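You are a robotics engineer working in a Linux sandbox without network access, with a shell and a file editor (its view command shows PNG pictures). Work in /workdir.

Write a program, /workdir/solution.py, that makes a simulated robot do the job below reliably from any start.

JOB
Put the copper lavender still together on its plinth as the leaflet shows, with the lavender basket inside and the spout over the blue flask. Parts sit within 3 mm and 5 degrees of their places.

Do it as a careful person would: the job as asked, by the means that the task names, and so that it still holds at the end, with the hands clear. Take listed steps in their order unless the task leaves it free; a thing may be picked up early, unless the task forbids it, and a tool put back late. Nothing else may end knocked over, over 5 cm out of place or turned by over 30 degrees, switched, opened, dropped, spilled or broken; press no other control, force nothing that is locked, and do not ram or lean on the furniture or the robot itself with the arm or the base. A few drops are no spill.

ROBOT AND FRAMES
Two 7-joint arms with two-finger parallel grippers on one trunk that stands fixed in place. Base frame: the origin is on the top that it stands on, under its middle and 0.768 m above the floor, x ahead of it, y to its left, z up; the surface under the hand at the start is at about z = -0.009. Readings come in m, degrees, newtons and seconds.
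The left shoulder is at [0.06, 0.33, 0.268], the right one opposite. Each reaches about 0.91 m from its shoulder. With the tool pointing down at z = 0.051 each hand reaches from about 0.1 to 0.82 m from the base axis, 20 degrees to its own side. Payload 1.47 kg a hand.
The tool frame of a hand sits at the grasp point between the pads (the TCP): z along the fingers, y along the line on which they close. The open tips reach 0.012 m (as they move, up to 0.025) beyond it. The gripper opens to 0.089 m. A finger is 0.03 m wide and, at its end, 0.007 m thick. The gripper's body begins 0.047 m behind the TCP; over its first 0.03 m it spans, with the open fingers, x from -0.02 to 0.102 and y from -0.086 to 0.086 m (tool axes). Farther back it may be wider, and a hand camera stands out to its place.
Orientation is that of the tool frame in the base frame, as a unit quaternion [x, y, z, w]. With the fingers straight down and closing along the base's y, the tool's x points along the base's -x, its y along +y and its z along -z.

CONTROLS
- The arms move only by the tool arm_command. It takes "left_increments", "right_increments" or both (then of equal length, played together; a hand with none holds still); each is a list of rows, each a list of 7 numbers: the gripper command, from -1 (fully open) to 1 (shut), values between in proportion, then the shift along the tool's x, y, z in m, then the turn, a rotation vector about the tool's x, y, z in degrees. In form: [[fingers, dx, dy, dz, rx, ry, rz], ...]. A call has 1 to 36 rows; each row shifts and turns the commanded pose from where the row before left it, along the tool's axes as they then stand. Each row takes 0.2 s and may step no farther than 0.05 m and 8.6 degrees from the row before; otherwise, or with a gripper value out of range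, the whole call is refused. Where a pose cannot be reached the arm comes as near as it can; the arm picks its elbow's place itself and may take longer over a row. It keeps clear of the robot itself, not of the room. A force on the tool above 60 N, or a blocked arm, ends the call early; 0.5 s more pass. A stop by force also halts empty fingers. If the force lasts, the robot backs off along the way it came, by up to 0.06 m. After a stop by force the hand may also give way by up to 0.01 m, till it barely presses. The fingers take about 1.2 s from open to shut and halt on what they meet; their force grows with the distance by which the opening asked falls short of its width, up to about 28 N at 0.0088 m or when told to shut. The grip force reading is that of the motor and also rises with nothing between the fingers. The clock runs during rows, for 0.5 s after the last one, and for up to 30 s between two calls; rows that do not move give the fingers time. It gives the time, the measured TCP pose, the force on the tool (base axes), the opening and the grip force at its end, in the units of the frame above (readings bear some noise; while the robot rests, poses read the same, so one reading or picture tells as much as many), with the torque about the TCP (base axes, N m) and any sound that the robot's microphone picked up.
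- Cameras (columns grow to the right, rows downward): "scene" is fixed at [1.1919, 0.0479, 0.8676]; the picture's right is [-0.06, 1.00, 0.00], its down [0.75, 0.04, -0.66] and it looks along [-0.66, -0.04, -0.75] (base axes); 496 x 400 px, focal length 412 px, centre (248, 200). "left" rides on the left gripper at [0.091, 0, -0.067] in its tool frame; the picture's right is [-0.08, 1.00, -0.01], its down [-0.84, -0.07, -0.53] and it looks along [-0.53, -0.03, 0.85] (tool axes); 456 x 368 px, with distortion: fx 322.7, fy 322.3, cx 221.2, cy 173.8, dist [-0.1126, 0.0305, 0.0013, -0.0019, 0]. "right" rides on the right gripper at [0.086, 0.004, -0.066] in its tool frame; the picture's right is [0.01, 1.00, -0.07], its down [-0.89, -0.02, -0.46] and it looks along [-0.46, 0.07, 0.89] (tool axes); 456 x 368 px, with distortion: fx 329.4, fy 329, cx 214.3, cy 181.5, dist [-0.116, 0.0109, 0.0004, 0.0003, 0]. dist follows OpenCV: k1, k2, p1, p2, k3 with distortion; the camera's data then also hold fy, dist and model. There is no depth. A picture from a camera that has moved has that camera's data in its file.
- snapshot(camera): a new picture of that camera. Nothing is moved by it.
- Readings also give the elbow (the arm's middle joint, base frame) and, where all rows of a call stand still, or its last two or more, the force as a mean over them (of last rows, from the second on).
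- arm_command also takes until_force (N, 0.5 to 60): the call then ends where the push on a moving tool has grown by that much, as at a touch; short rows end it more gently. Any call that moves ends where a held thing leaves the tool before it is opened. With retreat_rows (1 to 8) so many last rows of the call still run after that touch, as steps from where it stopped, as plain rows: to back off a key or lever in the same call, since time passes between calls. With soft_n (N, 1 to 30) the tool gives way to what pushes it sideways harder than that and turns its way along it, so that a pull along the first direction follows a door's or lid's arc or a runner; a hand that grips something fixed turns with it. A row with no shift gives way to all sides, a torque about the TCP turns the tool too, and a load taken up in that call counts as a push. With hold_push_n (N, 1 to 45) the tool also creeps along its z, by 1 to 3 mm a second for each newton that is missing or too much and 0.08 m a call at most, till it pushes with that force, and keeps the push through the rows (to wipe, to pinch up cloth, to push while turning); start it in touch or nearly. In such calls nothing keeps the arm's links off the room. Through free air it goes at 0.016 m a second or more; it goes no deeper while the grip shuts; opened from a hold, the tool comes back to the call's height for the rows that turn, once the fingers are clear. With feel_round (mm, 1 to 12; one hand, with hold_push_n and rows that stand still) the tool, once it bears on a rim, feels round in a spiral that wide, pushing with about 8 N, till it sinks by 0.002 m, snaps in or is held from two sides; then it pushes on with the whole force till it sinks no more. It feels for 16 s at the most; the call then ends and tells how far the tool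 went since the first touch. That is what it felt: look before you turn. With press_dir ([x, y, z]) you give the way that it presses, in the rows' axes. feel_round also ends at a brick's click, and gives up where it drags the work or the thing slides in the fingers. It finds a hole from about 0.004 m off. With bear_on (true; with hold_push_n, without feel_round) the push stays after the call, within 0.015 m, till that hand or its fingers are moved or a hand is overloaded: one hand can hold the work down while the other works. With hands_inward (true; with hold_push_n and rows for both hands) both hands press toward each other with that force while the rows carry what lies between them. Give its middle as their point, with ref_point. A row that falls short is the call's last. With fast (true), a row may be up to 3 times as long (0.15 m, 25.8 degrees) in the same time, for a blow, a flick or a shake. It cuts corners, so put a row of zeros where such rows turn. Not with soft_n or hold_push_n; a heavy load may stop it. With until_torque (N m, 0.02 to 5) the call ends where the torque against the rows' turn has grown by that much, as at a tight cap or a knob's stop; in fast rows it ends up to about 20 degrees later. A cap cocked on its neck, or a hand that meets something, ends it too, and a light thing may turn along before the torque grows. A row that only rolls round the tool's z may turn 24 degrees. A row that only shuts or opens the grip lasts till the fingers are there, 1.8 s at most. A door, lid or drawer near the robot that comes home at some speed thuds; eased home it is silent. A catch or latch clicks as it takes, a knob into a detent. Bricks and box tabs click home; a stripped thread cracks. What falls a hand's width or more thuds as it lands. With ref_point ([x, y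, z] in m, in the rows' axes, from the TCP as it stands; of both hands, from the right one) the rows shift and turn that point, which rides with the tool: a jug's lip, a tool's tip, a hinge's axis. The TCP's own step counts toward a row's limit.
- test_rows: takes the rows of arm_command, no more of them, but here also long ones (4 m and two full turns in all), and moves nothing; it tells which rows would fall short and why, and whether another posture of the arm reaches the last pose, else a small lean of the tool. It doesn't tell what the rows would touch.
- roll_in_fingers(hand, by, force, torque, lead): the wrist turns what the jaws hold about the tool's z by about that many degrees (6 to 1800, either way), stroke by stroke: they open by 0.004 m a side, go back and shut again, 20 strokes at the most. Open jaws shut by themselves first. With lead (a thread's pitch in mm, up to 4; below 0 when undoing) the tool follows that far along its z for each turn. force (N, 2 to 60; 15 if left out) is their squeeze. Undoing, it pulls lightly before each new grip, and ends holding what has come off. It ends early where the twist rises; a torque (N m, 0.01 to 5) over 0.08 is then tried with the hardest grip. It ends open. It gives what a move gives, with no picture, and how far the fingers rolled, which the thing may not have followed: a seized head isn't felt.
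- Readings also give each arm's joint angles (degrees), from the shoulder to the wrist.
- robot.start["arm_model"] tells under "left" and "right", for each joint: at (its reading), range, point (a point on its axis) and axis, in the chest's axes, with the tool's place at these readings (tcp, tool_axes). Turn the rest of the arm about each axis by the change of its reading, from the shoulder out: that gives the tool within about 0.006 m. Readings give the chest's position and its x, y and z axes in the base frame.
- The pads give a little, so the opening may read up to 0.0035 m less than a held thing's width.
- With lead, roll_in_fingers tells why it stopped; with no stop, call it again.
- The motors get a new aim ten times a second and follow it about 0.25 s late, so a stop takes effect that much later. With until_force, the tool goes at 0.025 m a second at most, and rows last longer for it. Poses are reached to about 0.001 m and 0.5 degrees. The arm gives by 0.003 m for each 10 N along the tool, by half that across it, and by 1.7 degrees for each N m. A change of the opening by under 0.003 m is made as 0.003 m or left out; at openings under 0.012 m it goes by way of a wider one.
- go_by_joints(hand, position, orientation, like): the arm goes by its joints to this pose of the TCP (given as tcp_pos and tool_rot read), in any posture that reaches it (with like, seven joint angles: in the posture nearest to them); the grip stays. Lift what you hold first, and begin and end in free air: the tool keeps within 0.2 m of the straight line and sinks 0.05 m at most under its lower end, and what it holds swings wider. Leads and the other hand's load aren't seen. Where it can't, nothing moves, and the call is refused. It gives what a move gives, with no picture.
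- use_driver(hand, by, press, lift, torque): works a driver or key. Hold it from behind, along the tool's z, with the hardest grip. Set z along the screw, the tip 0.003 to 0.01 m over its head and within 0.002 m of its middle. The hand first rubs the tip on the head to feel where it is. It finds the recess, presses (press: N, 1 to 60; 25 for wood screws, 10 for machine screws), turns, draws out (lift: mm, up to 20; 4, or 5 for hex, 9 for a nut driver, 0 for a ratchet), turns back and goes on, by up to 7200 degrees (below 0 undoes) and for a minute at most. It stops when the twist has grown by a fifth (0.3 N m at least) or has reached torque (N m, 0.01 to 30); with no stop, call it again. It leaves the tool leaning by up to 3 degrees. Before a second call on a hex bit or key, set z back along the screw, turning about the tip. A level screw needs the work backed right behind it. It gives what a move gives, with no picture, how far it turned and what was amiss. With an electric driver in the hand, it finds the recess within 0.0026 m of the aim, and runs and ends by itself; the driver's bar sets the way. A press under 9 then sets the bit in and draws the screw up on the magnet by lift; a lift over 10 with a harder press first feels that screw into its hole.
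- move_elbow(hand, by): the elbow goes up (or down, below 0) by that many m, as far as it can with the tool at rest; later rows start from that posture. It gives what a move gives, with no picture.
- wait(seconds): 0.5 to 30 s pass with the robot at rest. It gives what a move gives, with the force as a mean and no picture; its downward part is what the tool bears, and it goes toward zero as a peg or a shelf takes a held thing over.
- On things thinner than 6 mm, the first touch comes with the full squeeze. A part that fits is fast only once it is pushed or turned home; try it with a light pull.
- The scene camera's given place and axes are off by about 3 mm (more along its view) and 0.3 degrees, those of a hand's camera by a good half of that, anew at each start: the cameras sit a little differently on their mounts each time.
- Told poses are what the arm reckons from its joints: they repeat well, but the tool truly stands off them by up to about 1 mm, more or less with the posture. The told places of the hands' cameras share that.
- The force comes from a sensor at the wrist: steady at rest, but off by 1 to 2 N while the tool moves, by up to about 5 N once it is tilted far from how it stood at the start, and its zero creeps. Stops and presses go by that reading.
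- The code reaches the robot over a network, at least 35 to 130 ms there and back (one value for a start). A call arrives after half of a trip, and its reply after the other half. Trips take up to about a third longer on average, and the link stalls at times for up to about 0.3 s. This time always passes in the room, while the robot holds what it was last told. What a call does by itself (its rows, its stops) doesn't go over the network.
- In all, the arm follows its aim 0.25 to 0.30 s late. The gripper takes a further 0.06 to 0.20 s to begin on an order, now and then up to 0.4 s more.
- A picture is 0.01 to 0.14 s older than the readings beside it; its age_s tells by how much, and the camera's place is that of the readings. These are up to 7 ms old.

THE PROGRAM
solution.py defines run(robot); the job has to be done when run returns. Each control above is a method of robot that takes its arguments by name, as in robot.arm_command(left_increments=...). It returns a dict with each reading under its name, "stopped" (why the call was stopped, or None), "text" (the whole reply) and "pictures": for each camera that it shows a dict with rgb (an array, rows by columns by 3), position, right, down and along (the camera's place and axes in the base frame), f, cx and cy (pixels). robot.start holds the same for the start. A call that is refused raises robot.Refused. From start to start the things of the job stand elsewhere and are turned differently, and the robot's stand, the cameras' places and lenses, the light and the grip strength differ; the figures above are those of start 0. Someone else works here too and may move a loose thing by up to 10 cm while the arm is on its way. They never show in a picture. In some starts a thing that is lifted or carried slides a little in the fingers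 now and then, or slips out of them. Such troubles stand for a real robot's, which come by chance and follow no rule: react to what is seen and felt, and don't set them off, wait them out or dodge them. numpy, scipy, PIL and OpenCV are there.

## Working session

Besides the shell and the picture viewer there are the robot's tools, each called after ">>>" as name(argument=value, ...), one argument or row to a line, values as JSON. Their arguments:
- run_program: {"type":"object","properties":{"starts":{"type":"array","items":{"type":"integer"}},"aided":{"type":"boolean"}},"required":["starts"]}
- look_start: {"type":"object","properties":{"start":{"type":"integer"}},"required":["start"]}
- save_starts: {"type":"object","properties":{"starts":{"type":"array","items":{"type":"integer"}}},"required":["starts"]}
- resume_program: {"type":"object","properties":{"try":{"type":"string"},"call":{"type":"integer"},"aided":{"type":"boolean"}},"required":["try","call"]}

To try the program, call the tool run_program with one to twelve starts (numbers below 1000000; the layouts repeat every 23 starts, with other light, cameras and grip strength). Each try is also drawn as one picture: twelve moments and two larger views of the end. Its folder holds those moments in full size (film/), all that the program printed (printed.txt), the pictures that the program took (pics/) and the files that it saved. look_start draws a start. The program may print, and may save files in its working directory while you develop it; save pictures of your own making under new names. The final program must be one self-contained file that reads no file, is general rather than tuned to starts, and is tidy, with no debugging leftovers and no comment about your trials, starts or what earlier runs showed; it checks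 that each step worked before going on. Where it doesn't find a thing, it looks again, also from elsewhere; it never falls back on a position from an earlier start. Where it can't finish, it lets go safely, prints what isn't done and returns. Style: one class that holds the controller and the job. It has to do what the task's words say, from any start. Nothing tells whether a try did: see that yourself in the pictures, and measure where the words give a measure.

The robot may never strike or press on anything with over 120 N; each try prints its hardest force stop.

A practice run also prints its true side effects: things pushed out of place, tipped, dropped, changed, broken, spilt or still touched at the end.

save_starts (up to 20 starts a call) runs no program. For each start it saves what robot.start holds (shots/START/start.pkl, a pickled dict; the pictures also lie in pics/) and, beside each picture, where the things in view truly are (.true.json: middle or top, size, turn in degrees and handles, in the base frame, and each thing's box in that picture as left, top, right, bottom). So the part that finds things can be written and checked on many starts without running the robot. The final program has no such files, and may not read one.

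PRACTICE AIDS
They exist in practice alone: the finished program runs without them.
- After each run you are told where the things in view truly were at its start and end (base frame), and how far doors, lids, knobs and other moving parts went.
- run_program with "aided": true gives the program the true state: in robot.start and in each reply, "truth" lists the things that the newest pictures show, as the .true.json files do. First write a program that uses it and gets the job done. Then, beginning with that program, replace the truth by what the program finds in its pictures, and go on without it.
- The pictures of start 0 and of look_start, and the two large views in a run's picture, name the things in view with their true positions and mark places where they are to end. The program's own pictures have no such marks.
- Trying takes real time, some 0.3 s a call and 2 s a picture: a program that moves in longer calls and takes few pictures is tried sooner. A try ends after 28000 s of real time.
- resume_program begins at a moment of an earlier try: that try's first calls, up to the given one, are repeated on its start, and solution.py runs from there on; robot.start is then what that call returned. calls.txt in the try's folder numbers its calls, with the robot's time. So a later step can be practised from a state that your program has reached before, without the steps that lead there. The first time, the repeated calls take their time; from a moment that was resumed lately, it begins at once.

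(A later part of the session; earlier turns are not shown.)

View /workdir/v/sc0.png

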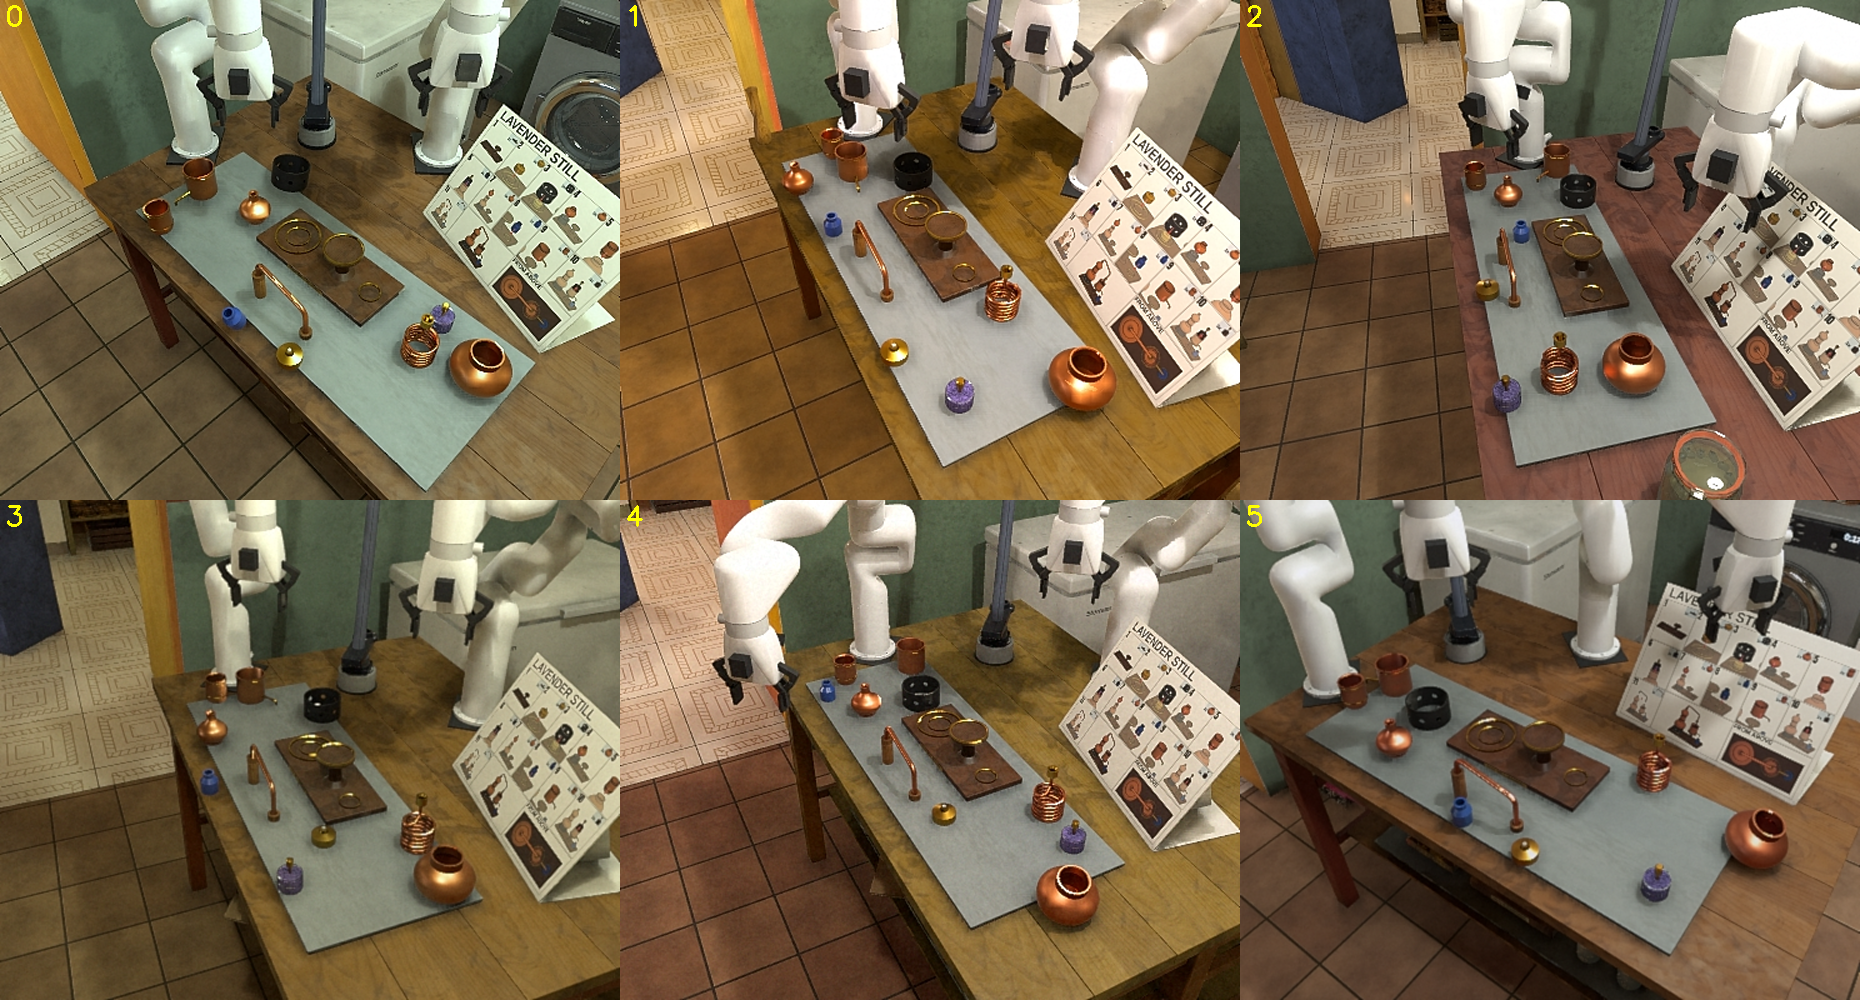

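View /workdir/v/sc1.png

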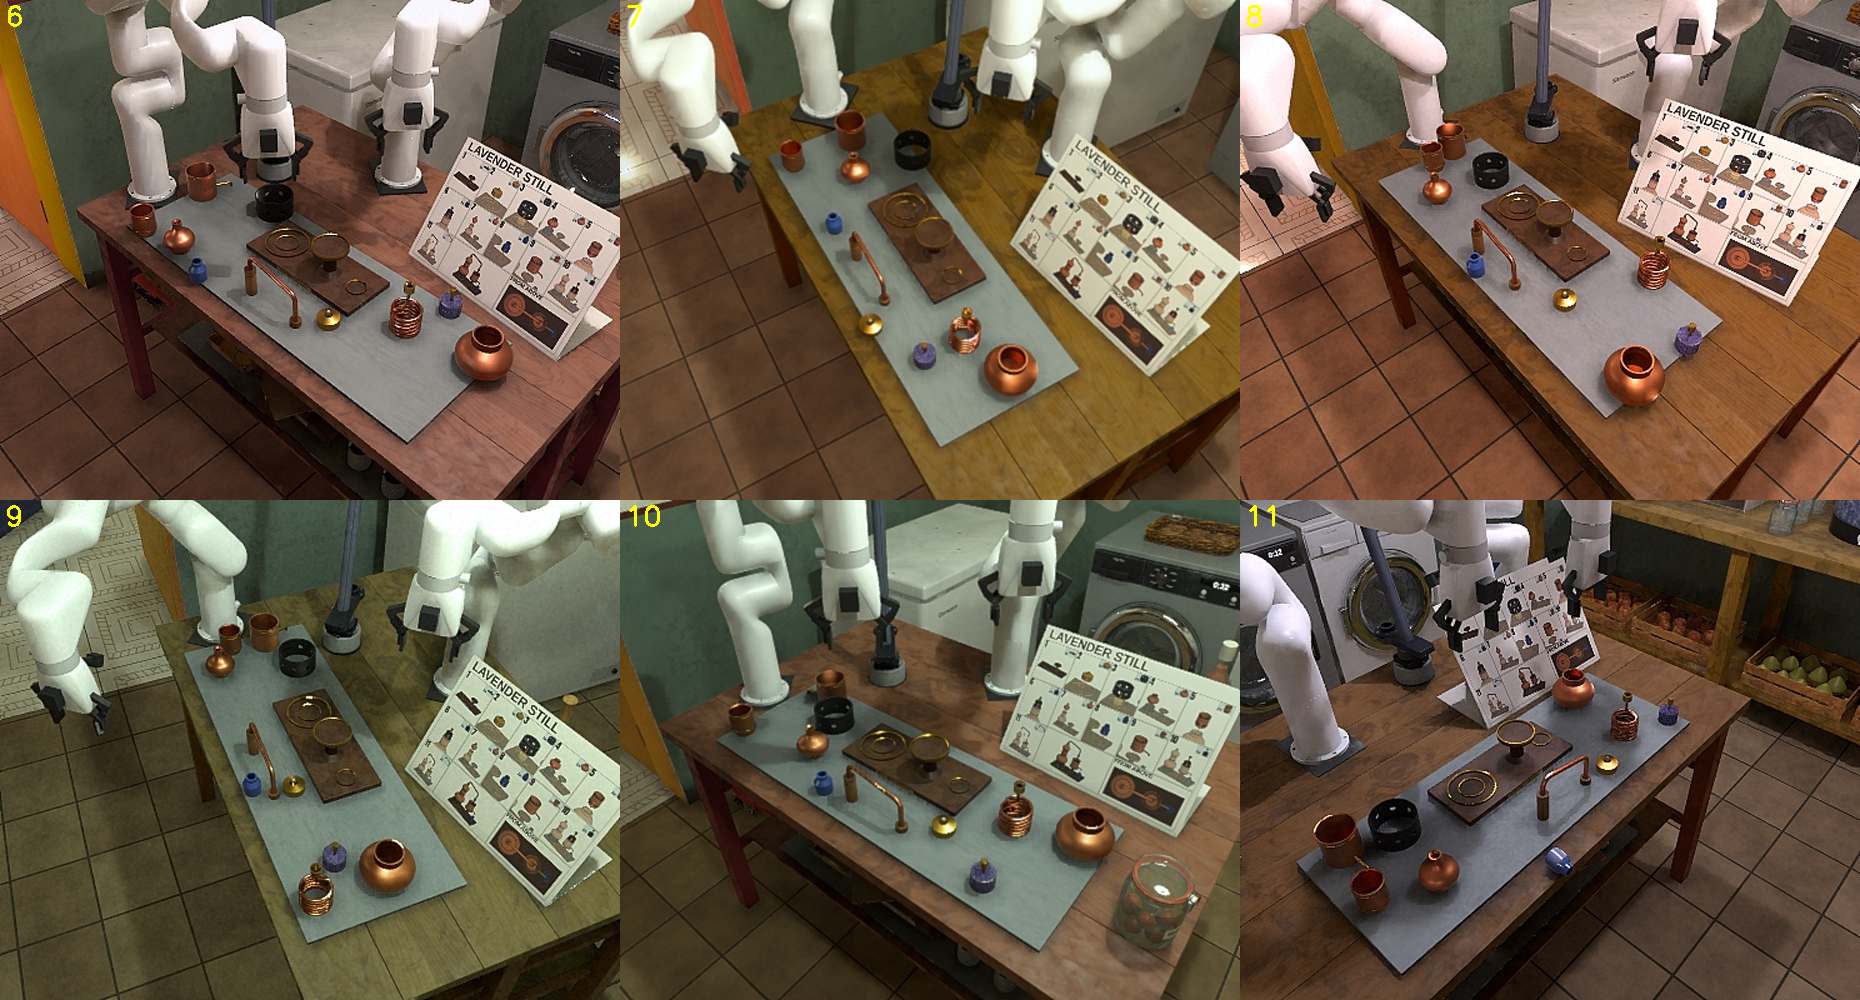

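View /workdir/v/sc2.png

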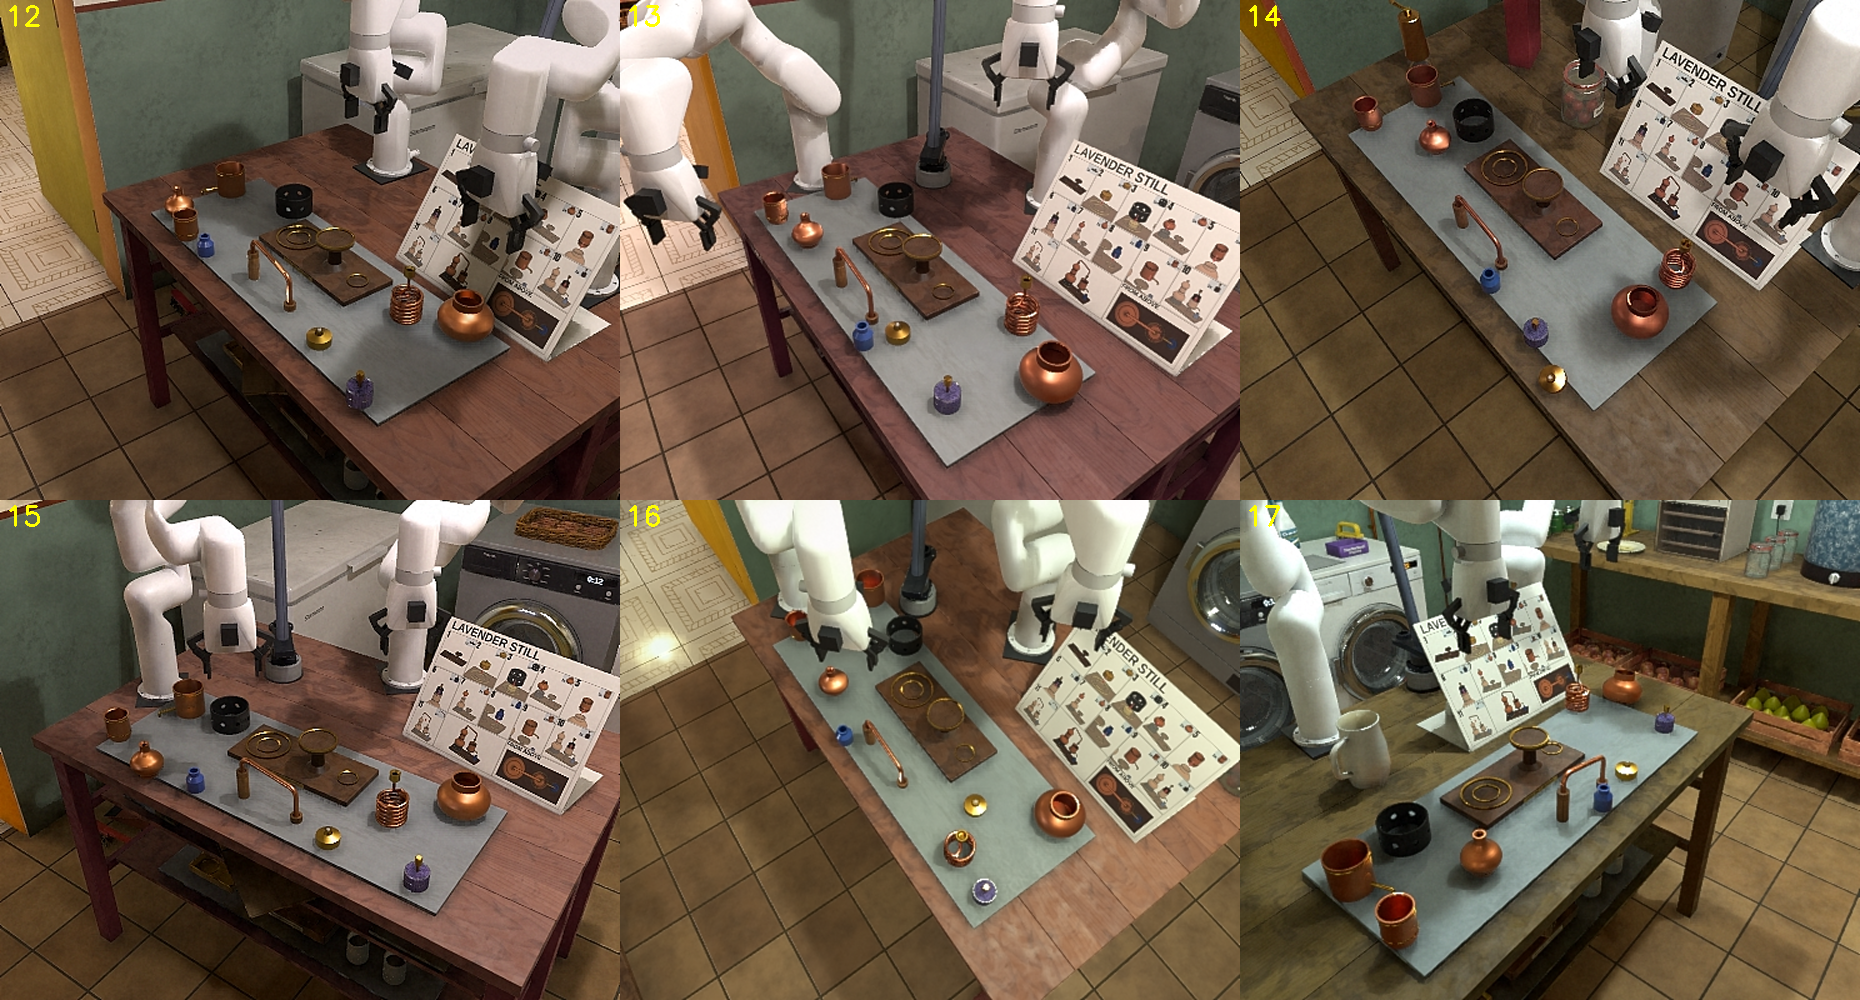

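View /workdir/v/sc3.png

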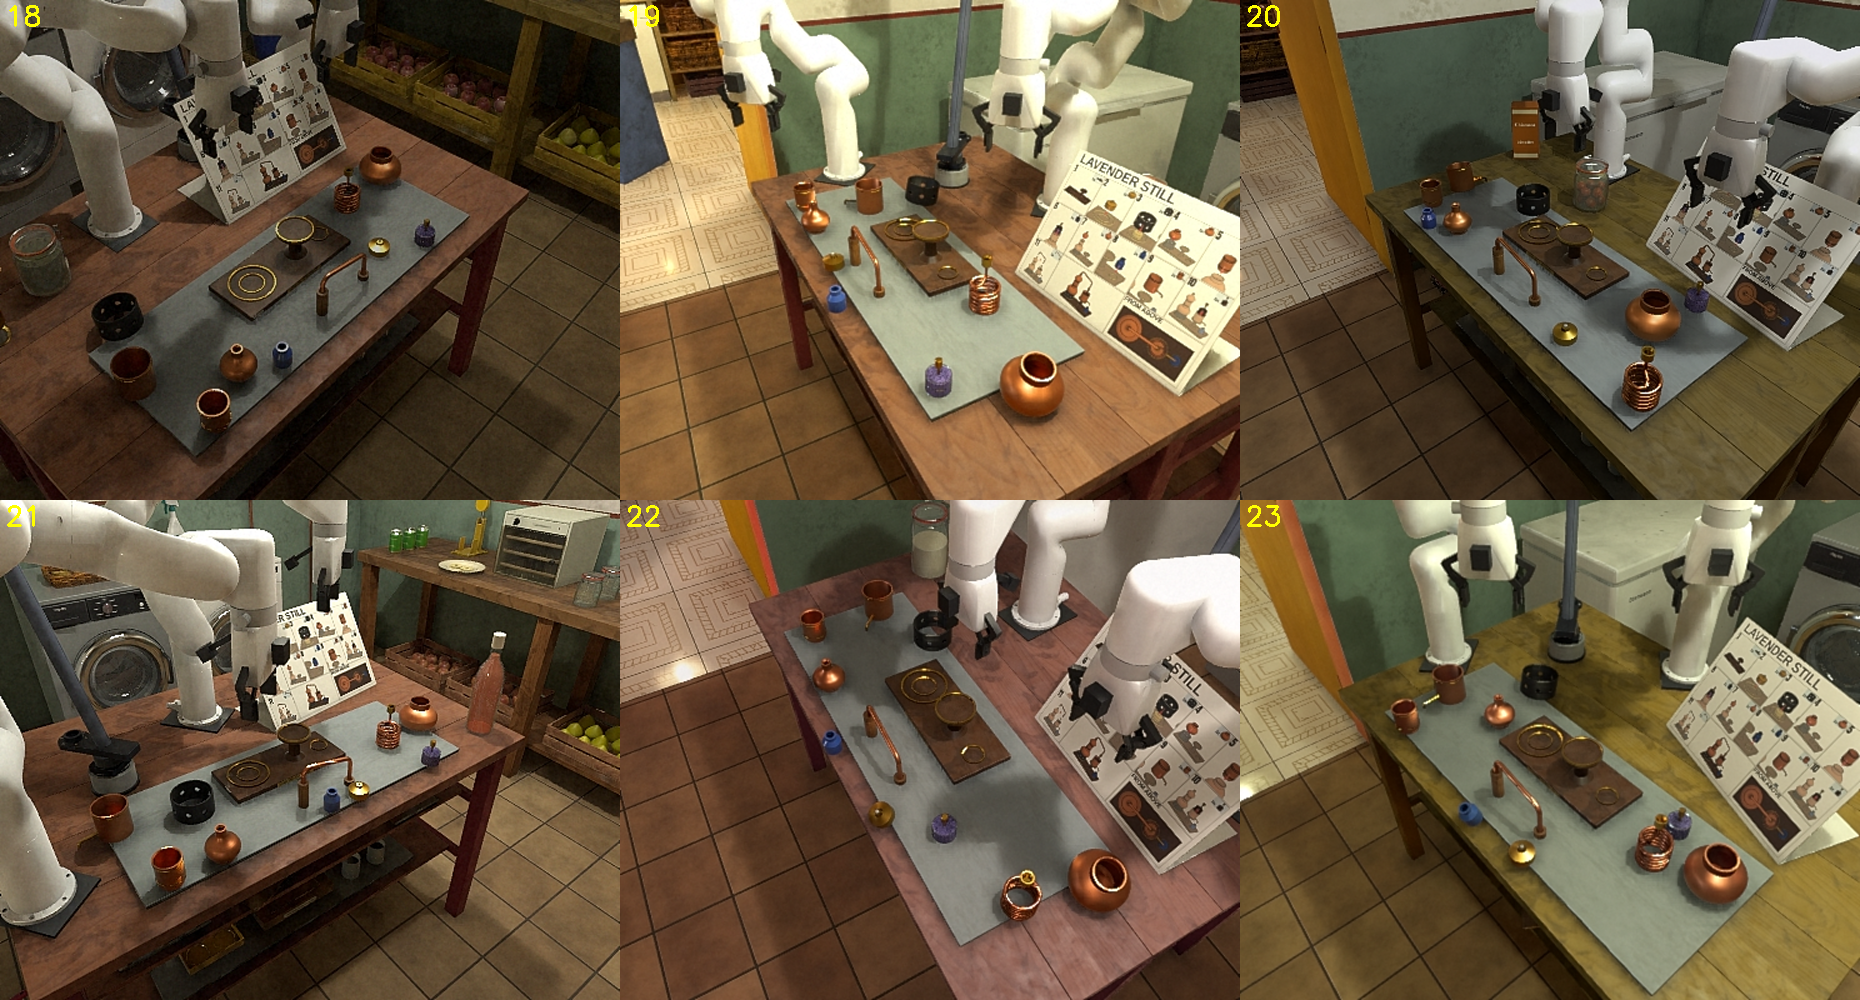

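```bash
cd /workdir && python3 - <<'E'
import json,collections
D=collections.defaultdict(list)
for i in range(27):
    T={}
    for c in ['scene','left','right']:
        for t in json.load(open(f'shots/{i}/pics/000_{c}.true.json'))['things']:
            T[t['name']]=t
    for n,t in T.items(): D[n].append((i,t))
for n,l in D.items():
    print(n)
    for i,t in l:
        print(' ',i,*[int(round(x*1000)) for x in t['centre']],'|',*[int(round(x*1000)) for x in t['size']],'|',int(t['yaw']),t['tilt'],*[int(round(x*1000)) for x in t['foot_top_z']],*[(k,v) for k,v in t.items() if k not in('name','centre','size','yaw','tilt','foot_top_z','box')])
E
```

```text
spirit burner
  0 707 -16 21 | 49 49 35 | -152 0 3 39
  1 725 103 22 | 49 49 34 | 90 0 5 39
  2 597 -16 21 | 48 48 34 | -11 0 4 37
  3 648 105 24 | 47 47 34 | 176 0 7 41
  4 674 35 25 | 48 48 34 | 101 0 9 42
  5 681 9 26 | 48 48 35 | 74 0 9 44
  6 605 75 24 | 49 49 36 | -127 0 6 42
  7 674 28 19 | 48 48 35 | 145 0 2 36
  8 641 157 29 | 48 48 35 | 0 0 12 47
  9 530 63 25 | 49 49 35 | -50 0 8 43
  10 600 107 27 | 49 49 34 | 66 0 10 44
  11 614 5 26 | 47 47 34 | 159 0 9 43
  12 651 189 22 | 48 48 33 | 142 0 5 39
  13 640 41 29 | 48 48 36 | 157 0 11 47
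  14 713 187 17 | 47 47 34 | -9 18 -7 42
  15 698 41 27 | 49 49 35 | -124 0 10 45
  16 583 269 23 | 49 49 35 | 10 0 6 40
  17 671 35 19 | 46 46 34 | 126 0 2 36
  18 604 -27 25 | 47 47 33 | 71 0 8 41
  19 536 -110 25 | 47 47 35 | 129 0 7 42
  20 687 118 23 | 49 49 35 | 178 0 5 41
  21 562 98 21 | 46 46 34 | -151 0 4 38
  22 712 -40 21 | 50 50 34 | 171 23 -5 47
  23 707 -16 21 | 49 49 35 | -152 0 3 39
  24 725 103 22 | 49 49 34 | 90 0 5 39
  25 597 -16 21 | 48 48 34 | -11 0 4 37
  26 648 105 24 | 47 47 34 | 176 0 7 41
iron fire ring
  0 197 -57 28 | 95 95 54 | -131 13 -9 65
  1 241 -82 31 | 96 96 52 | -166 0 5 57
  2 189 -66 29 | 94 94 51 | 129 0 4 55
  3 195 -37 33 | 92 92 52 | -31 0 7 59
  4 291 -123 34 | 92 92 51 | 91 0 9 60
  5 260 -114 35 | 94 94 53 | -68 0 9 62
  6 201 -13 34 | 96 96 55 | -114 0 6 61
  7 184 -39 28 | 93 93 53 | -113 0 2 55
  8 255 -89 38 | 92 92 54 | 112 0 12 65
  9 143 -73 35 | 96 96 53 | 100 0 8 61
  10 229 -128 36 | 95 95 51 | -88 0 10 62
  11 404 -393 35 | 90 90 52 | -78 0 9 61
  12 418 -263 31 | 93 93 51 | -51 0 5 57
  13 190 -65 39 | 93 93 54 | -90 0 11 66
  14 483 -404 32 | 91 91 52 | -84 0 6 58
  15 258 -147 36 | 95 95 54 | -68 0 10 63
  16 154 2 32 | 96 96 53 | 59 0 6 59
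  17 514 -399 28 | 90 90 52 | 38 0 2 54
  18 314 -529 31 | 92 92 51 | -171 11 -5 66
  19 156 -37 30 | 91 91 54 | -27 11 -7 68
  20 400 -307 32 | 96 96 53 | 3 0 6 59
  21 229 -51 30 | 90 90 51 | -121 0 4 56
  22 338 -401 34 | 96 96 52 | 135 0 8 60
  23 193 -53 27 | 95 95 54 | -132 11 -9 63
  24 241 -82 31 | 96 96 52 | -166 0 5 57
  25 189 -66 29 | 94 94 51 | 129 0 4 55
  26 195 -37 33 | 92 92 52 | -31 0 7 59
copper boiler
  0 719 331 43 | 109 107 79 | -45 0 3 82
  1 658 418 43 | 111 108 75 | -31 0 5 80
  2 601 324 41 | 108 106 75 | 35 0 4 78
  3 702 337 45 | 106 103 75 | 89 0 7 82
  4 825 292 41 | 107 104 75 | -48 11 -6 87
  5 761 404 43 | 108 105 77 | -117 12 -10 95
  6 745 359 46 | 111 108 80 | -124 0 6 86
  7 695 328 40 | 107 105 77 | -174 0 2 79
  8 803 301 51 | 107 104 78 | 7 0 12 90
  9 668 309 47 | 111 108 78 | -98 0 8 86
  10 654 369 48 | 109 107 75 | -52 0 10 85
  11 409 159 47 | 104 102 75 | 19 0 9 84
  12 398 309 43 | 107 104 74 | -130 0 5 80
  13 704 324 51 | 108 105 79 | -159 0 11 91
  14 514 188 44 | 105 102 76 | -141 0 6 82
  15 624 331 49 | 110 107 78 | -153 0 10 88
  16 566 451 44 | 111 108 77 | -179 0 6 83
  17 446 309 34 | 104 101 75 | 116 10 -14 82
  18 451 198 45 | 106 103 74 | 20 0 8 82
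  19 764 376 40 | 105 103 79 | 148 10 -9 90
  20 537 215 44 | 110 108 78 | -117 0 6 83
  21 662 438 42 | 104 101 75 | -32 0 4 79
  22 466 302 41 | 111 108 75 | 21 12 -11 93
  23 719 331 43 | 109 107 79 | -45 0 3 82
  24 658 418 43 | 111 108 75 | -31 0 5 80
  25 601 324 41 | 108 106 75 | 35 0 4 78
  26 702 337 45 | 106 103 75 | 89 0 7 82
copper column
  0 381 -341 36 | 58 58 66 | -176 0 3 69
  1 222 -318 37 | 58 58 63 | 101 0 5 68
  2 298 -322 35 | 57 57 62 | 175 0 4 66
  3 206 -314 38 | 56 56 63 | -27 0 7 70
  4 246 -335 40 | 56 56 62 | -94 0 9 71
  5 168 -272 41 | 57 57 65 | -20 0 9 74
  6 255 -330 40 | 58 58 67 | -1 0 6 73
  7 299 -310 34 | 56 56 64 | -62 0 2 66
  8 233 -251 44 | 56 56 66 | 146 0 12 77
  9 141 -260 40 | 58 58 65 | 168 0 8 73
  10 243 -346 42 | 58 58 62 | -14 0 10 73
  11 494 -517 40 | 55 55 63 | 158 0 9 72
  12 693 -294 37 | 56 56 62 | 2 0 5 68
  13 294 -348 45 | 57 57 66 | 67 0 11 78
  14 667 -563 38 | 55 55 64 | -165 0 6 69
  15 288 -411 42 | 58 58 66 | -179 0 10 75
  16 191 -279 38 | 58 58 65 | 48 0 6 70
  17 687 -520 34 | 55 55 63 | -101 0 2 65
  18 628 -571 39 | 56 56 62 | 66 0 8 70
  19 316 -311 40 | 56 56 66 | -53 0 7 73
  20 599 -517 38 | 58 58 65 | 1 0 5 71
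  21 276 -240 36 | 55 55 63 | -3 0 4 67
  22 575 -574 39 | 58 58 63 | 40 0 8 71
  23 381 -341 36 | 58 58 66 | -176 0 3 69
  24 222 -318 37 | 58 58 63 | 101 0 5 68
  25 298 -322 35 | 57 57 62 | 175 0 4 66
  26 206 -314 38 | 56 56 63 | -27 0 7 70
lavender basket
  0 612 275 37 | 47 47 67 | -4 0 3 70
  1 764 241 37 | 47 47 64 | -76 0 5 69
  2 773 184 36 | 46 46 63 | 51 0 4 67
  3 781 84 39 | 45 45 64 | 1 0 7 71
  4 684 285 40 | 45 45 63 | 48 0 9 72
  5 802 200 42 | 46 46 66 | 2 0 9 75
  6 597 334 40 | 47 47 68 | -21 0 6 74
  7 712 157 34 | 46 46 65 | 117 0 2 67
  8 706 400 45 | 45 45 67 | -100 0 12 78
  9 679 205 41 | 47 47 66 | -79 0 8 74
  10 730 165 42 | 47 47 63 | -52 0 10 74
  11 633 233 41 | 44 44 64 | 18 0 9 73
  12 678 348 37 | 45 45 63 | -101 0 5 69
  13 777 156 45 | 46 46 67 | 61 0 11 79
  14 685 103 38 | 45 45 65 | -44 0 6 70
  15 823 189 43 | 47 47 67 | -1 0 10 76
  16 767 321 38 | 47 47 66 | -68 0 6 71
  17 621 247 34 | 44 44 64 | 19 0 2 66
  18 666 64 40 | 45 45 63 | 11 0 8 71
  19 801 227 41 | 45 45 67 | 172 0 7 74
  20 415 240 39 | 47 47 66 | 105 0 6 72
  21 709 268 36 | 44 44 64 | 94 0 4 68
  22 630 59 40 | 47 47 64 | 175 0 8 72
  23 612 275 37 | 47 47 67 | -4 0 3 70
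  24 764 241 37 | 47 47 64 | -76 0 5 69
  25 773 184 36 | 46 46 63 | 51 0 4 67
  26 781 84 39 | 45 45 64 | 1 0 7 71
onion dome
  0 336 -128 43 | 74 74 79 | -48 0 3 82
  1 385 -319 43 | 75 75 75 | 31 0 5 80
  2 308 -201 41 | 73 73 75 | -97 0 4 78
  3 390 -241 45 | 72 72 75 | -127 0 7 82
  4 366 -237 46 | 72 72 75 | -94 0 9 83
  5 353 -193 47 | 73 73 77 | 45 0 9 86
  6 328 -243 46 | 75 75 80 | 79 0 6 86
  7 288 -152 40 | 73 73 77 | -159 0 2 79
  8 360 -199 51 | 72 72 78 | 71 0 12 90
  9 231 -248 47 | 75 75 78 | -9 0 8 86
  10 340 -169 48 | 74 74 75 | 77 0 10 85
  11 549 -417 47 | 71 71 75 | -93 0 9 84
  12 665 -396 43 | 73 73 74 | -11 0 5 80
  13 376 -235 51 | 73 73 79 | 128 0 11 91
  14 585 -407 44 | 71 71 76 | 104 0 6 82
  15 436 -330 49 | 75 75 78 | 106 0 10 88
  16 341 -135 44 | 75 75 77 | -113 0 6 83
  17 664 -348 40 | 70 70 75 | -37 0 2 77
  18 587 -467 45 | 72 72 74 | -175 0 8 82
  19 409 -228 46 | 72 72 79 | -72 0 7 86
  20 624 -351 44 | 75 75 78 | 136 0 5 83
  21 343 -156 42 | 70 70 75 | -152 0 4 79
  22 624 -406 45 | 75 75 75 | 95 0 8 83
  23 336 -128 43 | 74 74 79 | -48 0 3 82
  24 385 -319 43 | 75 75 75 | 31 0 5 80
  25 308 -201 41 | 73 73 75 | -97 0 4 78
  26 390 -241 45 | 72 72 75 | -127 0 7 82
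blue essence flask
  0 630 -135 21 | 39 39 49 | 126 20 -10 52
  1 483 -165 29 | 40 40 47 | 71 0 5 52
  2 410 -77 27 | 39 39 47 | -165 0 4 50
  3 555 -173 19 | 38 38 47 | -63 0 -4 43
  4 334 -349 32 | 38 38 47 | 81 0 9 55
  5 575 -85 33 | 39 39 48 | -158 0 9 57
  6 437 -197 31 | 39 39 50 | 98 0 6 56
  7 453 -142 26 | 38 38 48 | -174 0 2 50
  8 586 -42 36 | 38 38 49 | -64 0 12 61
  9 563 -20 32 | 39 39 49 | -24 0 8 56
  10 468 -135 34 | 39 39 47 | -164 0 10 57
  11 692 -259 15 | 37 37 47 | -97 92 -11 42
  12 689 -205 29 | 38 38 46 | 70 0 5 52
  13 669 -18 36 | 38 38 49 | 56 0 11 61
  14 690 -34 30 | 37 37 48 | 124 0 6 53
  15 504 -223 34 | 39 39 49 | 122 0 10 58
  16 479 -65 30 | 40 40 48 | -4 0 6 54
  17 705 -82 26 | 37 37 47 | -145 0 2 49
  18 633 -395 31 | 38 38 46 | 91 0 8 54
  19 655 -41 20 | 38 38 49 | 38 0 -5 44
  20 669 -422 30 | 39 39 49 | -106 0 5 54
  21 513 38 28 | 37 37 47 | 60 0 4 51
  22 705 -249 20 | 40 40 47 | 169 0 -4 43
  23 630 -134 21 | 39 39 49 | 126 21 -10 52
  24 483 -165 29 | 40 40 47 | 71 0 5 52
  25 410 -77 27 | 39 39 47 | -165 0 4 50
  26 561 -180 19 | 38 38 47 | -64 0 -4 43
cooling pot
  0 264 -287 40 | 120 74 74 | -44 0 3 77
  1 294 -218 40 | 121 75 70 | 39 0 5 75
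  2 127 -195 39 | 118 73 70 | -7 0 4 74
  3 177 -213 42 | 116 72 70 | 78 0 7 77
  4 121 -203 43 | 117 72 70 | -155 0 8 78
  5 121 -198 45 | 118 73 72 | -118 0 9 81
  6 97 -175 44 | 121 75 75 | 111 0 6 81
  7 157 -209 38 | 117 73 72 | -168 0 2 74
  8 136 -220 48 | 117 72 73 | 168 0 12 85
  9 67 -177 44 | 121 75 73 | 156 0 8 81
  10 115 -161 45 | 120 74 70 | -118 0 10 80
  11 386 -484 44 | 114 71 71 | 1 0 9 80
  12 522 -441 40 | 117 73 70 | -20 0 5 75
  13 122 -230 49 | 118 73 74 | 156 0 11 86
  14 497 -561 41 | 115 71 71 | 179 0 6 77
  15 195 -269 46 | 120 75 73 | -76 0 10 83
  16 6 -148 42 | 121 75 72 | -126 0 5 78
  17 566 -509 37 | 113 70 71 | 28 0 2 73
  18 440 -594 43 | 116 72 69 | 144 0 8 77
  19 263 -168 44 | 115 72 74 | -90 0 7 81
  20 457 -547 38 | 121 75 73 | 171 13 -7 83
  21 90 -167 39 | 114 71 70 | -125 0 4 74
  22 412 -552 43 | 121 75 71 | 35 0 8 78
  23 264 -287 40 | 120 74 74 | -44 0 3 77
  24 294 -218 40 | 121 75 70 | 39 0 5 75
  25 127 -195 39 | 118 73 70 | -7 0 4 74
  26 177 -213 42 | 116 72 70 | 78 0 7 77
cooling coil
  0 681 225 62 | 66 63 118 | -110 0 3 122
  1 549 244 61 | 67 64 112 | 113 0 5 118
  2 689 229 60 | 65 62 112 | -80 0 4 116
  3 604 273 63 | 64 61 113 | -69 0 7 120
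  4 605 228 64 | 64 61 112 | -66 0 9 120
  5 566 289 67 | 65 62 116 | 37 0 9 125
  6 634 230 66 | 67 63 120 | -106 0 6 126
  7 646 222 60 | 65 62 116 | 148 0 2 117
  8 545 331 70 | 64 61 117 | 136 0 12 129
  9 773 199 66 | 67 63 116 | 111 0 8 124
  10 598 248 66 | 66 63 112 | -170 0 10 122
  11 580 125 65 | 63 60 113 | -10 0 9 122
  12 463 215 61 | 65 61 111 | -56 0 5 117
  13 568 270 71 | 65 62 119 | -80 0 11 130
  14 397 165 63 | 63 60 114 | 27 0 6 120
  15 640 178 68 | 66 63 117 | 104 0 10 127
  16 692 255 63 | 67 64 116 | -37 0 6 121
  17 401 183 59 | 63 59 113 | -45 0 2 115
  18 456 52 64 | 64 61 111 | 30 0 8 119
  19 566 245 66 | 64 61 118 | -63 0 7 125
  20 689 309 64 | 67 63 117 | 16 0 6 122
  21 596 322 60 | 63 60 112 | -71 0 4 116
  22 603 247 64 | 67 64 113 | 133 0 8 121
  23 681 225 62 | 66 63 118 | -110 0 3 122
  24 549 244 61 | 67 64 112 | 113 0 5 118
  25 689 229 60 | 65 62 112 | -80 0 4 116
  26 604 273 63 | 64 61 113 | -69 0 7 120
swan neck pipe
  0 606 -40 59 | 151 11 104 | 47 0 7 111
  1 565 -23 59 | 152 11 99 | 50 0 9 108
  2 544 -3 57 | 149 11 99 | 49 0 8 106
  3 564 -49 60 | 146 10 99 | 39 0 11 110
  4 583 -82 61 | 147 10 99 | 42 0 12 111
  5 567 -36 64 | 149 11 102 | 40 0 13 115
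  6 550 -37 63 | 152 11 106 | 39 0 10 116
  7 559 -16 57 | 147 11 102 | 47 0 6 107
  8 569 -2 67 | 147 10 104 | 49 0 15 119
  9 509 -17 63 | 152 11 103 | 41 0 12 115
  10 546 -25 63 | 151 11 99 | 47 0 14 113
  11 598 -123 63 | 143 10 100 | 86 0 13 112
  12 644 4 58 | 147 11 98 | 92 0 9 107
  13 558 -66 68 | 148 11 105 | 44 0 15 120
  14 651 -124 60 | 144 10 101 | 93 0 10 110
  15 584 -68 65 | 151 11 104 | 50 0 13 117
  16 516 47 60 | 152 11 102 | 48 0 9 111
  17 668 -98 56 | 142 10 100 | 95 0 6 105
  18 621 -184 61 | 146 10 98 | 86 0 12 110
  19 557 -19 63 | 145 10 104 | 48 0 11 115
  20 659 -68 61 | 152 11 103 | 86 0 9 112
  21 493 79 57 | 143 10 99 | 51 0 8 107
  22 627 -159 61 | 153 11 100 | 84 0 11 111
  23 606 -40 59 | 151 11 104 | 47 0 7 111
  24 565 -23 59 | 152 11 99 | 50 0 9 108
  25 544 -3 57 | 149 11 99 | 49 0 8 106
  26 564 -49 60 | 146 10 99 | 39 0 11 110
leaflet
  0 431 451 124 | 420 193 265 | 27 0 -9 257
  1 420 482 127 | 420 193 265 | 40 0 -6 259
  2 344 472 125 | 420 193 265 | 51 0 -7 258
  3 448 483 128 | 420 193 265 | 28 0 -4 261
  4 421 404 130 | 420 193 265 | 32 0 -3 263
  5 457 490 130 | 420 193 265 | 35 0 -3 263
  6 516 482 127 | 420 193 265 | 32 0 -6 260
  7 412 481 123 | 420 193 265 | 55 0 -10 256
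  8 382 477 132 | 420 193 265 | 60 0 0 265
  9 432 501 129 | 420 193 265 | 54 0 -4 262
  10 427 477 132 | 420 193 265 | 45 0 -1 265
  11 235 168 130 | 420 193 265 | 86 0 -2 263
  12 239 242 127 | 420 193 265 | 91 0 -6 260
  13 428 463 132 | 420 193 265 | 47 0 0 265
  14 216 67 127 | 420 193 265 | 96 0 -6 260
  15 434 473 130 | 420 193 265 | 39 0 -2 263
  16 371 539 127 | 420 193 265 | 46 0 -6 259
  17 249 71 123 | 420 193 265 | 95 0 -9 256
  18 196 49 130 | 420 193 265 | 85 0 -3 262
  19 473 503 128 | 420 193 265 | 52 0 -5 261
  20 250 245 126 | 420 193 265 | 79 0 -6 259
  21 325 534 126 | 420 193 265 | 60 0 -7 258
  22 228 157 129 | 420 193 265 | 82 0 -4 262
  23 431 451 124 | 420 193 265 | 27 0 -9 257
  24 420 482 127 | 420 193 265 | 40 0 -6 259
  25 344 472 125 | 420 193 265 | 51 0 -7 258
  26 448 483 128 | 420 193 265 | 28 0 -4 261
still plinth
  0 472 46 49 | 322 137 92 | 47 0 3 95
  1 425 55 49 | 326 138 87 | 50 0 5 92
  2 408 76 47 | 319 135 87 | 49 0 4 91
  3 447 51 51 | 312 132 87 | 39 0 7 94
  4 460 11 52 | 315 133 87 | 42 0 9 95
  5 445 63 54 | 319 135 90 | 40 0 9 99
  6 427 67 53 | 326 138 93 | 39 0 6 99
  7 428 68 47 | 316 134 90 | 47 0 2 91
  8 436 77 57 | 314 133 91 | 49 0 12 103
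  9 382 82 53 | 326 138 90 | 41 0 8 98
  10 411 59 54 | 322 137 87 | 47 0 10 97
  11 448 -141 53 | 307 130 88 | 86 0 9 97
  12 492 -31 49 | 315 134 86 | 92 0 5 92
  13 431 26 57 | 317 135 92 | 44 0 11 104
  14 503 -159 50 | 309 131 88 | 93 0 6 94
  15 445 11 55 | 324 137 91 | 50 0 10 101
  16 379 131 50 | 326 138 90 | 48 0 6 95
  17 523 -139 46 | 305 129 88 | 95 0 2 90
  18 467 -202 51 | 313 133 86 | 86 0 8 94
  19 427 61 53 | 311 132 92 | 48 0 7 99
  20 500 -85 51 | 325 138 90 | 86 0 5 96
  21 359 150 48 | 306 130 87 | 51 0 4 91
  22 467 -171 52 | 327 139 88 | 84 0 8 95
  23 472 46 49 | 322 137 92 | 47 0 3 95
  24 425 55 49 | 326 138 87 | 50 0 5 92
  25 408 76 47 | 319 135 87 | 49 0 4 91
  26 447 51 51 | 312 132 87 | 39 0 7 94
still parts board
  0 508 13 32 | 879 332 81 | 47 0 -9 72
  1 463 24 32 | 889 336 77 | 50 0 -6 71
  2 445 44 31 | 870 329 76 | 49 0 -7 69
  3 477 14 34 | 851 321 77 | 39 0 -4 73
  4 492 -24 36 | 858 324 76 | 42 0 -3 74
  5 476 26 37 | 869 328 79 | 40 0 -3 76
  6 459 28 35 | 888 336 82 | 39 0 -6 76
  7 463 36 30 | 861 325 79 | 47 0 -10 69
  9 415 45 36 | 888 335 80 | 41 0 -4 76
  10 447 26 37 | 879 332 76 | 47 0 -1 76
  11 494 -144 36 | 837 316 77 | 86 0 -2 75
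  12 540 -29 32 | 860 325 76 | 92 0 -6 70
  13 464 -9 40 | 866 327 81 | 44 0 0 81
  14 550 -157 33 | 843 318 78 | 93 0 -6 72
  15 483 -20 38 | 884 334 80 | 50 0 -2 78
  16 415 98 33 | 889 336 79 | 48 0 -6 73
  17 569 -135 29 | 832 314 77 | 95 0 -9 68
  18 515 -205 35 | 853 322 76 | 86 0 -3 73
  19 461 30 36 | 847 320 81 | 48 0 -5 76
  20 549 -89 34 | 886 335 80 | 86 0 -6 74
  21 396 121 31 | 835 315 77 | 51 0 -7 70
  22 516 -176 35 | 891 337 77 | 84 0 -4 74
  23 508 13 32 | 879 332 81 | 47 0 -9 72
  24 463 24 32 | 889 336 77 | 50 0 -6 71
  25 445 44 31 | 870 329 76 | 49 0 -7 69
  26 477 14 34 | 851 321 77 | 39 0 -4 73
olive jar lidTraceback (most recent call last):
  File "<stdin>", line 12, in <module>
KeyError: 'size'
```

```bash
mkdir -p /workdir/dev && cd /workdir && cat > dev/base.py <<'E'
import numpy as np, cv2, pickle, os, time
from scipy.spatial.transform import Rotation as Rot
def down(yaw, pitch=0.0):
    """tool down, camera looking toward heading yaw; pitch>0 tips the fingers toward the heading"""
    return (Rot.from_euler('z',yaw,degrees=True)*Rot.from_euler('y',-pitch,degrees=True)).as_matrix()@np.diag([-1.,1,-1])
class Base:
    def __init__(s,robot):
        s.r=robot; s.last=robot.start; s.grip={'left':-1.,'right':-1.}
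        s.cmd={h:s.pose(h) for h in('left','right')}
        s.mount={}
        s.log=[]
        for h in('left','right'):
            p=robot.start['pictures'].get(h) or robot.snapshot(camera=h)['pictures'][h]
            t,R=s.pose(h)
            s.mount[h]=(R.T@(np.array(p['position'])-t),R.T@np.array([p['right'],p['down'],p['along']]).T)
    def pose(s,h):
        return np.array(s.last[h+'_tcp_pos']),Rot.from_quat(s.last[h+'_tool_rot']).as_matrix()
    def rows(s,h,way,step=0.045,ang=8.0):
        p,R=s.cmd[h]; rows=[]
        for q,Q in way:
            rv=Rot.from_matrix(R.T@Q).as_rotvec()
            n=max(1,int(np.ceil(max(np.linalg.norm(q-p)/step,np.degrees(np.linalg.norm(rv))/ang))))
            d=(q-p)/n; dR=Rot.from_rotvec(rv/n).as_matrix()
            for i in range(n):
                rows.append([s.grip[h],*(R.T@d),*np.degrees(rv/n)]); R=R@dR; p=p+d
        s.cmd[h]=(p,R)
        return [[float(x) for x in r] for r in rows]
    def move(s,h,way,step=0.045,**kw):
        s.cmd[h]=s.pose(h)
        rows=s.rows(h,[(np.array(a,float),b) for a,b in way],step)
        for i in range(0,len(rows),36):
            s.last=s.r.arm_command(**{h+'_increments':rows[i:i+36]},**kw)
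            if s.last['stopped']: print('STOP',s.last['text']); break
        p,R=s.pose(h)
        print(h,'err',np.round((p-way[-1][0])*1000,1),np.round(np.degrees(Rot.from_matrix(R@way[-1][1].T).as_rotvec()),1),list(s.last['pictures']),s.last['time'],s.last[h+'_joint angles'])
        return s.last
    def view(s,h,target,dist,yaw,pitch):
        R=down(yaw,pitch); t,M=s.mount[h]
        return np.array(target)-dist*(R@M[:,2])-R@t,R
E
cat dev/base.py > solution.py; cat >> solution.py <<'E'
def run(robot):
    print(os.getcwd(), os.listdir('.'), [a for a in dir(robot) if a[0]!='_'])
    b=Base(robot)
    T={t['name']:t for t in robot.start['truth']}
    L=T['leaflet']; a=np.radians(L['yaw']); u=np.array([np.cos(a),np.sin(a),0]); v=np.array([-u[1],u[0],0]); c=np.array(L['centre'])
    t0=time.time()
    first=True
    for z,y in((0.19,0.0),(0.07,-0.06)):
        for x in((-.12,0,.12) if z>0.1 else (.12,0,-.12)):
            tg=c+u*x+v*y; tg[2]=z
            p,R=b.view('left',tg,0.2,L['yaw']+90,12 if z>0.1 else -2)
            print(p)
            way=[(p,R)]
            if first: way=[(np.array([p[0],p[1],0.36]),R)]+way; first=False
            r=b.move('left',way)
            print(time.time()-t0)
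            if 'left' not in r['pictures']: r=robot.snapshot(camera='left')
            print(time.time()-t0)
    print(r['text']); print(list(r)); print(b.last['text'])
E
```

```text
(no output)
```

>>> run_program(
  starts=[8],
  aided=true,
)

```text
start 8: the program ran to its end; ended at 14 s after 12 calls; force stops 0; side effects: none; picture: runs/004_start8/film.png
truly, at the start (base frame, m): spirit burner middle [0.641, 0.157, 0.029], turned 0.0 degrees; iron fire ring middle [0.255, -0.089, 0.038], turned 112.0 degrees; copper boiler middle [0.803, 0.301, 0.051], turned 7.0 degrees; copper column middle [0.233, -0.251, 0.044], turned 146.0 degrees; lavender basket middle [0.706, 0.4, 0.045], turned -100.0 degrees; onion dome middle [0.36, -0.199, 0.051], turned 71.0 degrees; blue essence flask middle [0.586, -0.042, 0.036], turned -64.0 degrees; cooling pot middle [0.136, -0.22, 0.048], turned 168.0 degrees; cooling coil middle [0.545, 0.331, 0.07], turned 136.0 degrees; swan neck pipe middle [0.569, -0.002, 0.067], turned 49.0 degrees; leaflet middle [0.382, 0.477, 0.132], turned 60.0 degrees; still plinth middle [0.436, 0.077, 0.057], turned 49.0 degrees
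truly, at the end (base frame, m): spirit burner middle [0.641, 0.157, 0.029], turned 0.0 degrees; iron fire ring middle [0.255, -0.089, 0.038], turned 112.0 degrees; copper boiler middle [0.803, 0.301, 0.051], turned 7.0 degrees; copper column middle [0.233, -0.251, 0.044], turned 146.0 degrees; lavender basket middle [0.706, 0.4, 0.045], turned -100.0 degrees; onion dome middle [0.36, -0.199, 0.051], turned 71.0 degrees; blue essence flask middle [0.586, -0.042, 0.036], turned -64.0 degrees; cooling pot middle [0.136, -0.22, 0.048], turned 168.0 degrees; cooling coil middle [0.545, 0.331, 0.07], turned 136.0 degrees; swan neck pipe middle [0.569, -0.002, 0.067], turned 49.0 degrees; leaflet middle [0.382, 0.477, 0.132], turned 60.0 degrees; still plinth middle [0.436, 0.077, 0.057], turned 49.0 degrees; still parts board middle [0.472, 0.046, 0.04], turned 49.0 degrees
/workdir/runs/004_start8 ['.link', 'solution.py', 'printed.txt', 'pics'] ['Refused', 'start']
[0.33500657 0.34856646 0.29458918]
left err [ 0.1  0.2 -0.2] [-0.1  0.1  0.1] [] 5.0 [23.8, -32.7, -17.4, 132.7, -13.2, 90.4, -18.8]
3.4764134883880615
4.221210241317749
[0.39500657 0.45248951 0.29458918]
left err [ 0.5  0.1 -0.2] [-0.1  0.1  0.1] [] 6.5 [20.3, -19.4, -29.8, 121.4, -16.6, 85.7, -34.5]
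5.195650100708008
5.6924872398376465
[0.45500657 0.55641256 0.29458918]
left err [-0.  -1.2  1.3] [ 0.  -0.4 -0.1] [] 8.6 [15.8, 0.6, -40.8, 104.6, -9.4, 81.7, -53.1]
7.02104640007019
7.628159999847412
[0.48445054 0.53941308 0.17717226]
left err [-0.5 -0.  -0.3] [ 0.   0.3 -0. ] [] 10.0 [13.1, 4.3, -40.6, 122.0, 5.3, 54.1, -60.6]
8.566910028457642
9.081920385360718
[0.42445054 0.43549003 0.17717226]
left err [ 0.9  0.4 -0.4] [ 0.1 -0.3  0.1] [] 12.1 [18.5, -17.6, -34.1, 141.2, -10.6, 52.3, -38.1]
10.496551752090454
11.017754077911377
[0.36445054 0.33156698 0.17717226]
left err [-1.2  1.1 -0.3] [ 0.2 -0.3  0.1] [] 13.4 [19.1, -33.7, -19.4, 155.0, -12.1, 55.5, -20.6]
11.907059907913208
12.422603130340576
taken
['stopped', 'text', 'taken', 'truth', 'pictures']
time: 13.4
left_tcp_pos: [0.3633, 0.3327, 0.1769]
left_tool_rot: [0.966, -0.258, 0.019, 0.002]
left_contact_force: [-0.1, 0.0, -0.2]
left_moment: [0.0, -0.01, 0.01]
left_gripper_width: 0.0888
left_gripper_force: 0.0
left_joint angles: [19.1, -33.7, -19.4, 155.0, -12.1, 55.5, -20.6]
left_elbow: [-0.049, 0.3859, 0.5391]
right_tcp_pos: [0.6653, -0.3301, 0.2163]
right_tool_rot: [0.0, 1.0, 0.0, 0.0]
right_contact_force: [0.0, -0.1, -0.1]
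right_moment: [0.01, 0.0, 0.0]
right_gripper_width: 0.0888
right_gripper_force: 0.0
right_joint angles: [-41.8, 42.9, 62.8, 80.4, -38.0, 79.3, -158.6]
right_elbow: [0.2533, -0.44, 0.4661]
left joints allow a turn about the tool's z of: [200.0, -260.0]
chest position: [0.0001, -0.0, 0.2681]
chest axes: [[1.0, 0.0, 0.0], [0.0, 1.0, 0.0], [0.0, 0.0, 1.0]]
```

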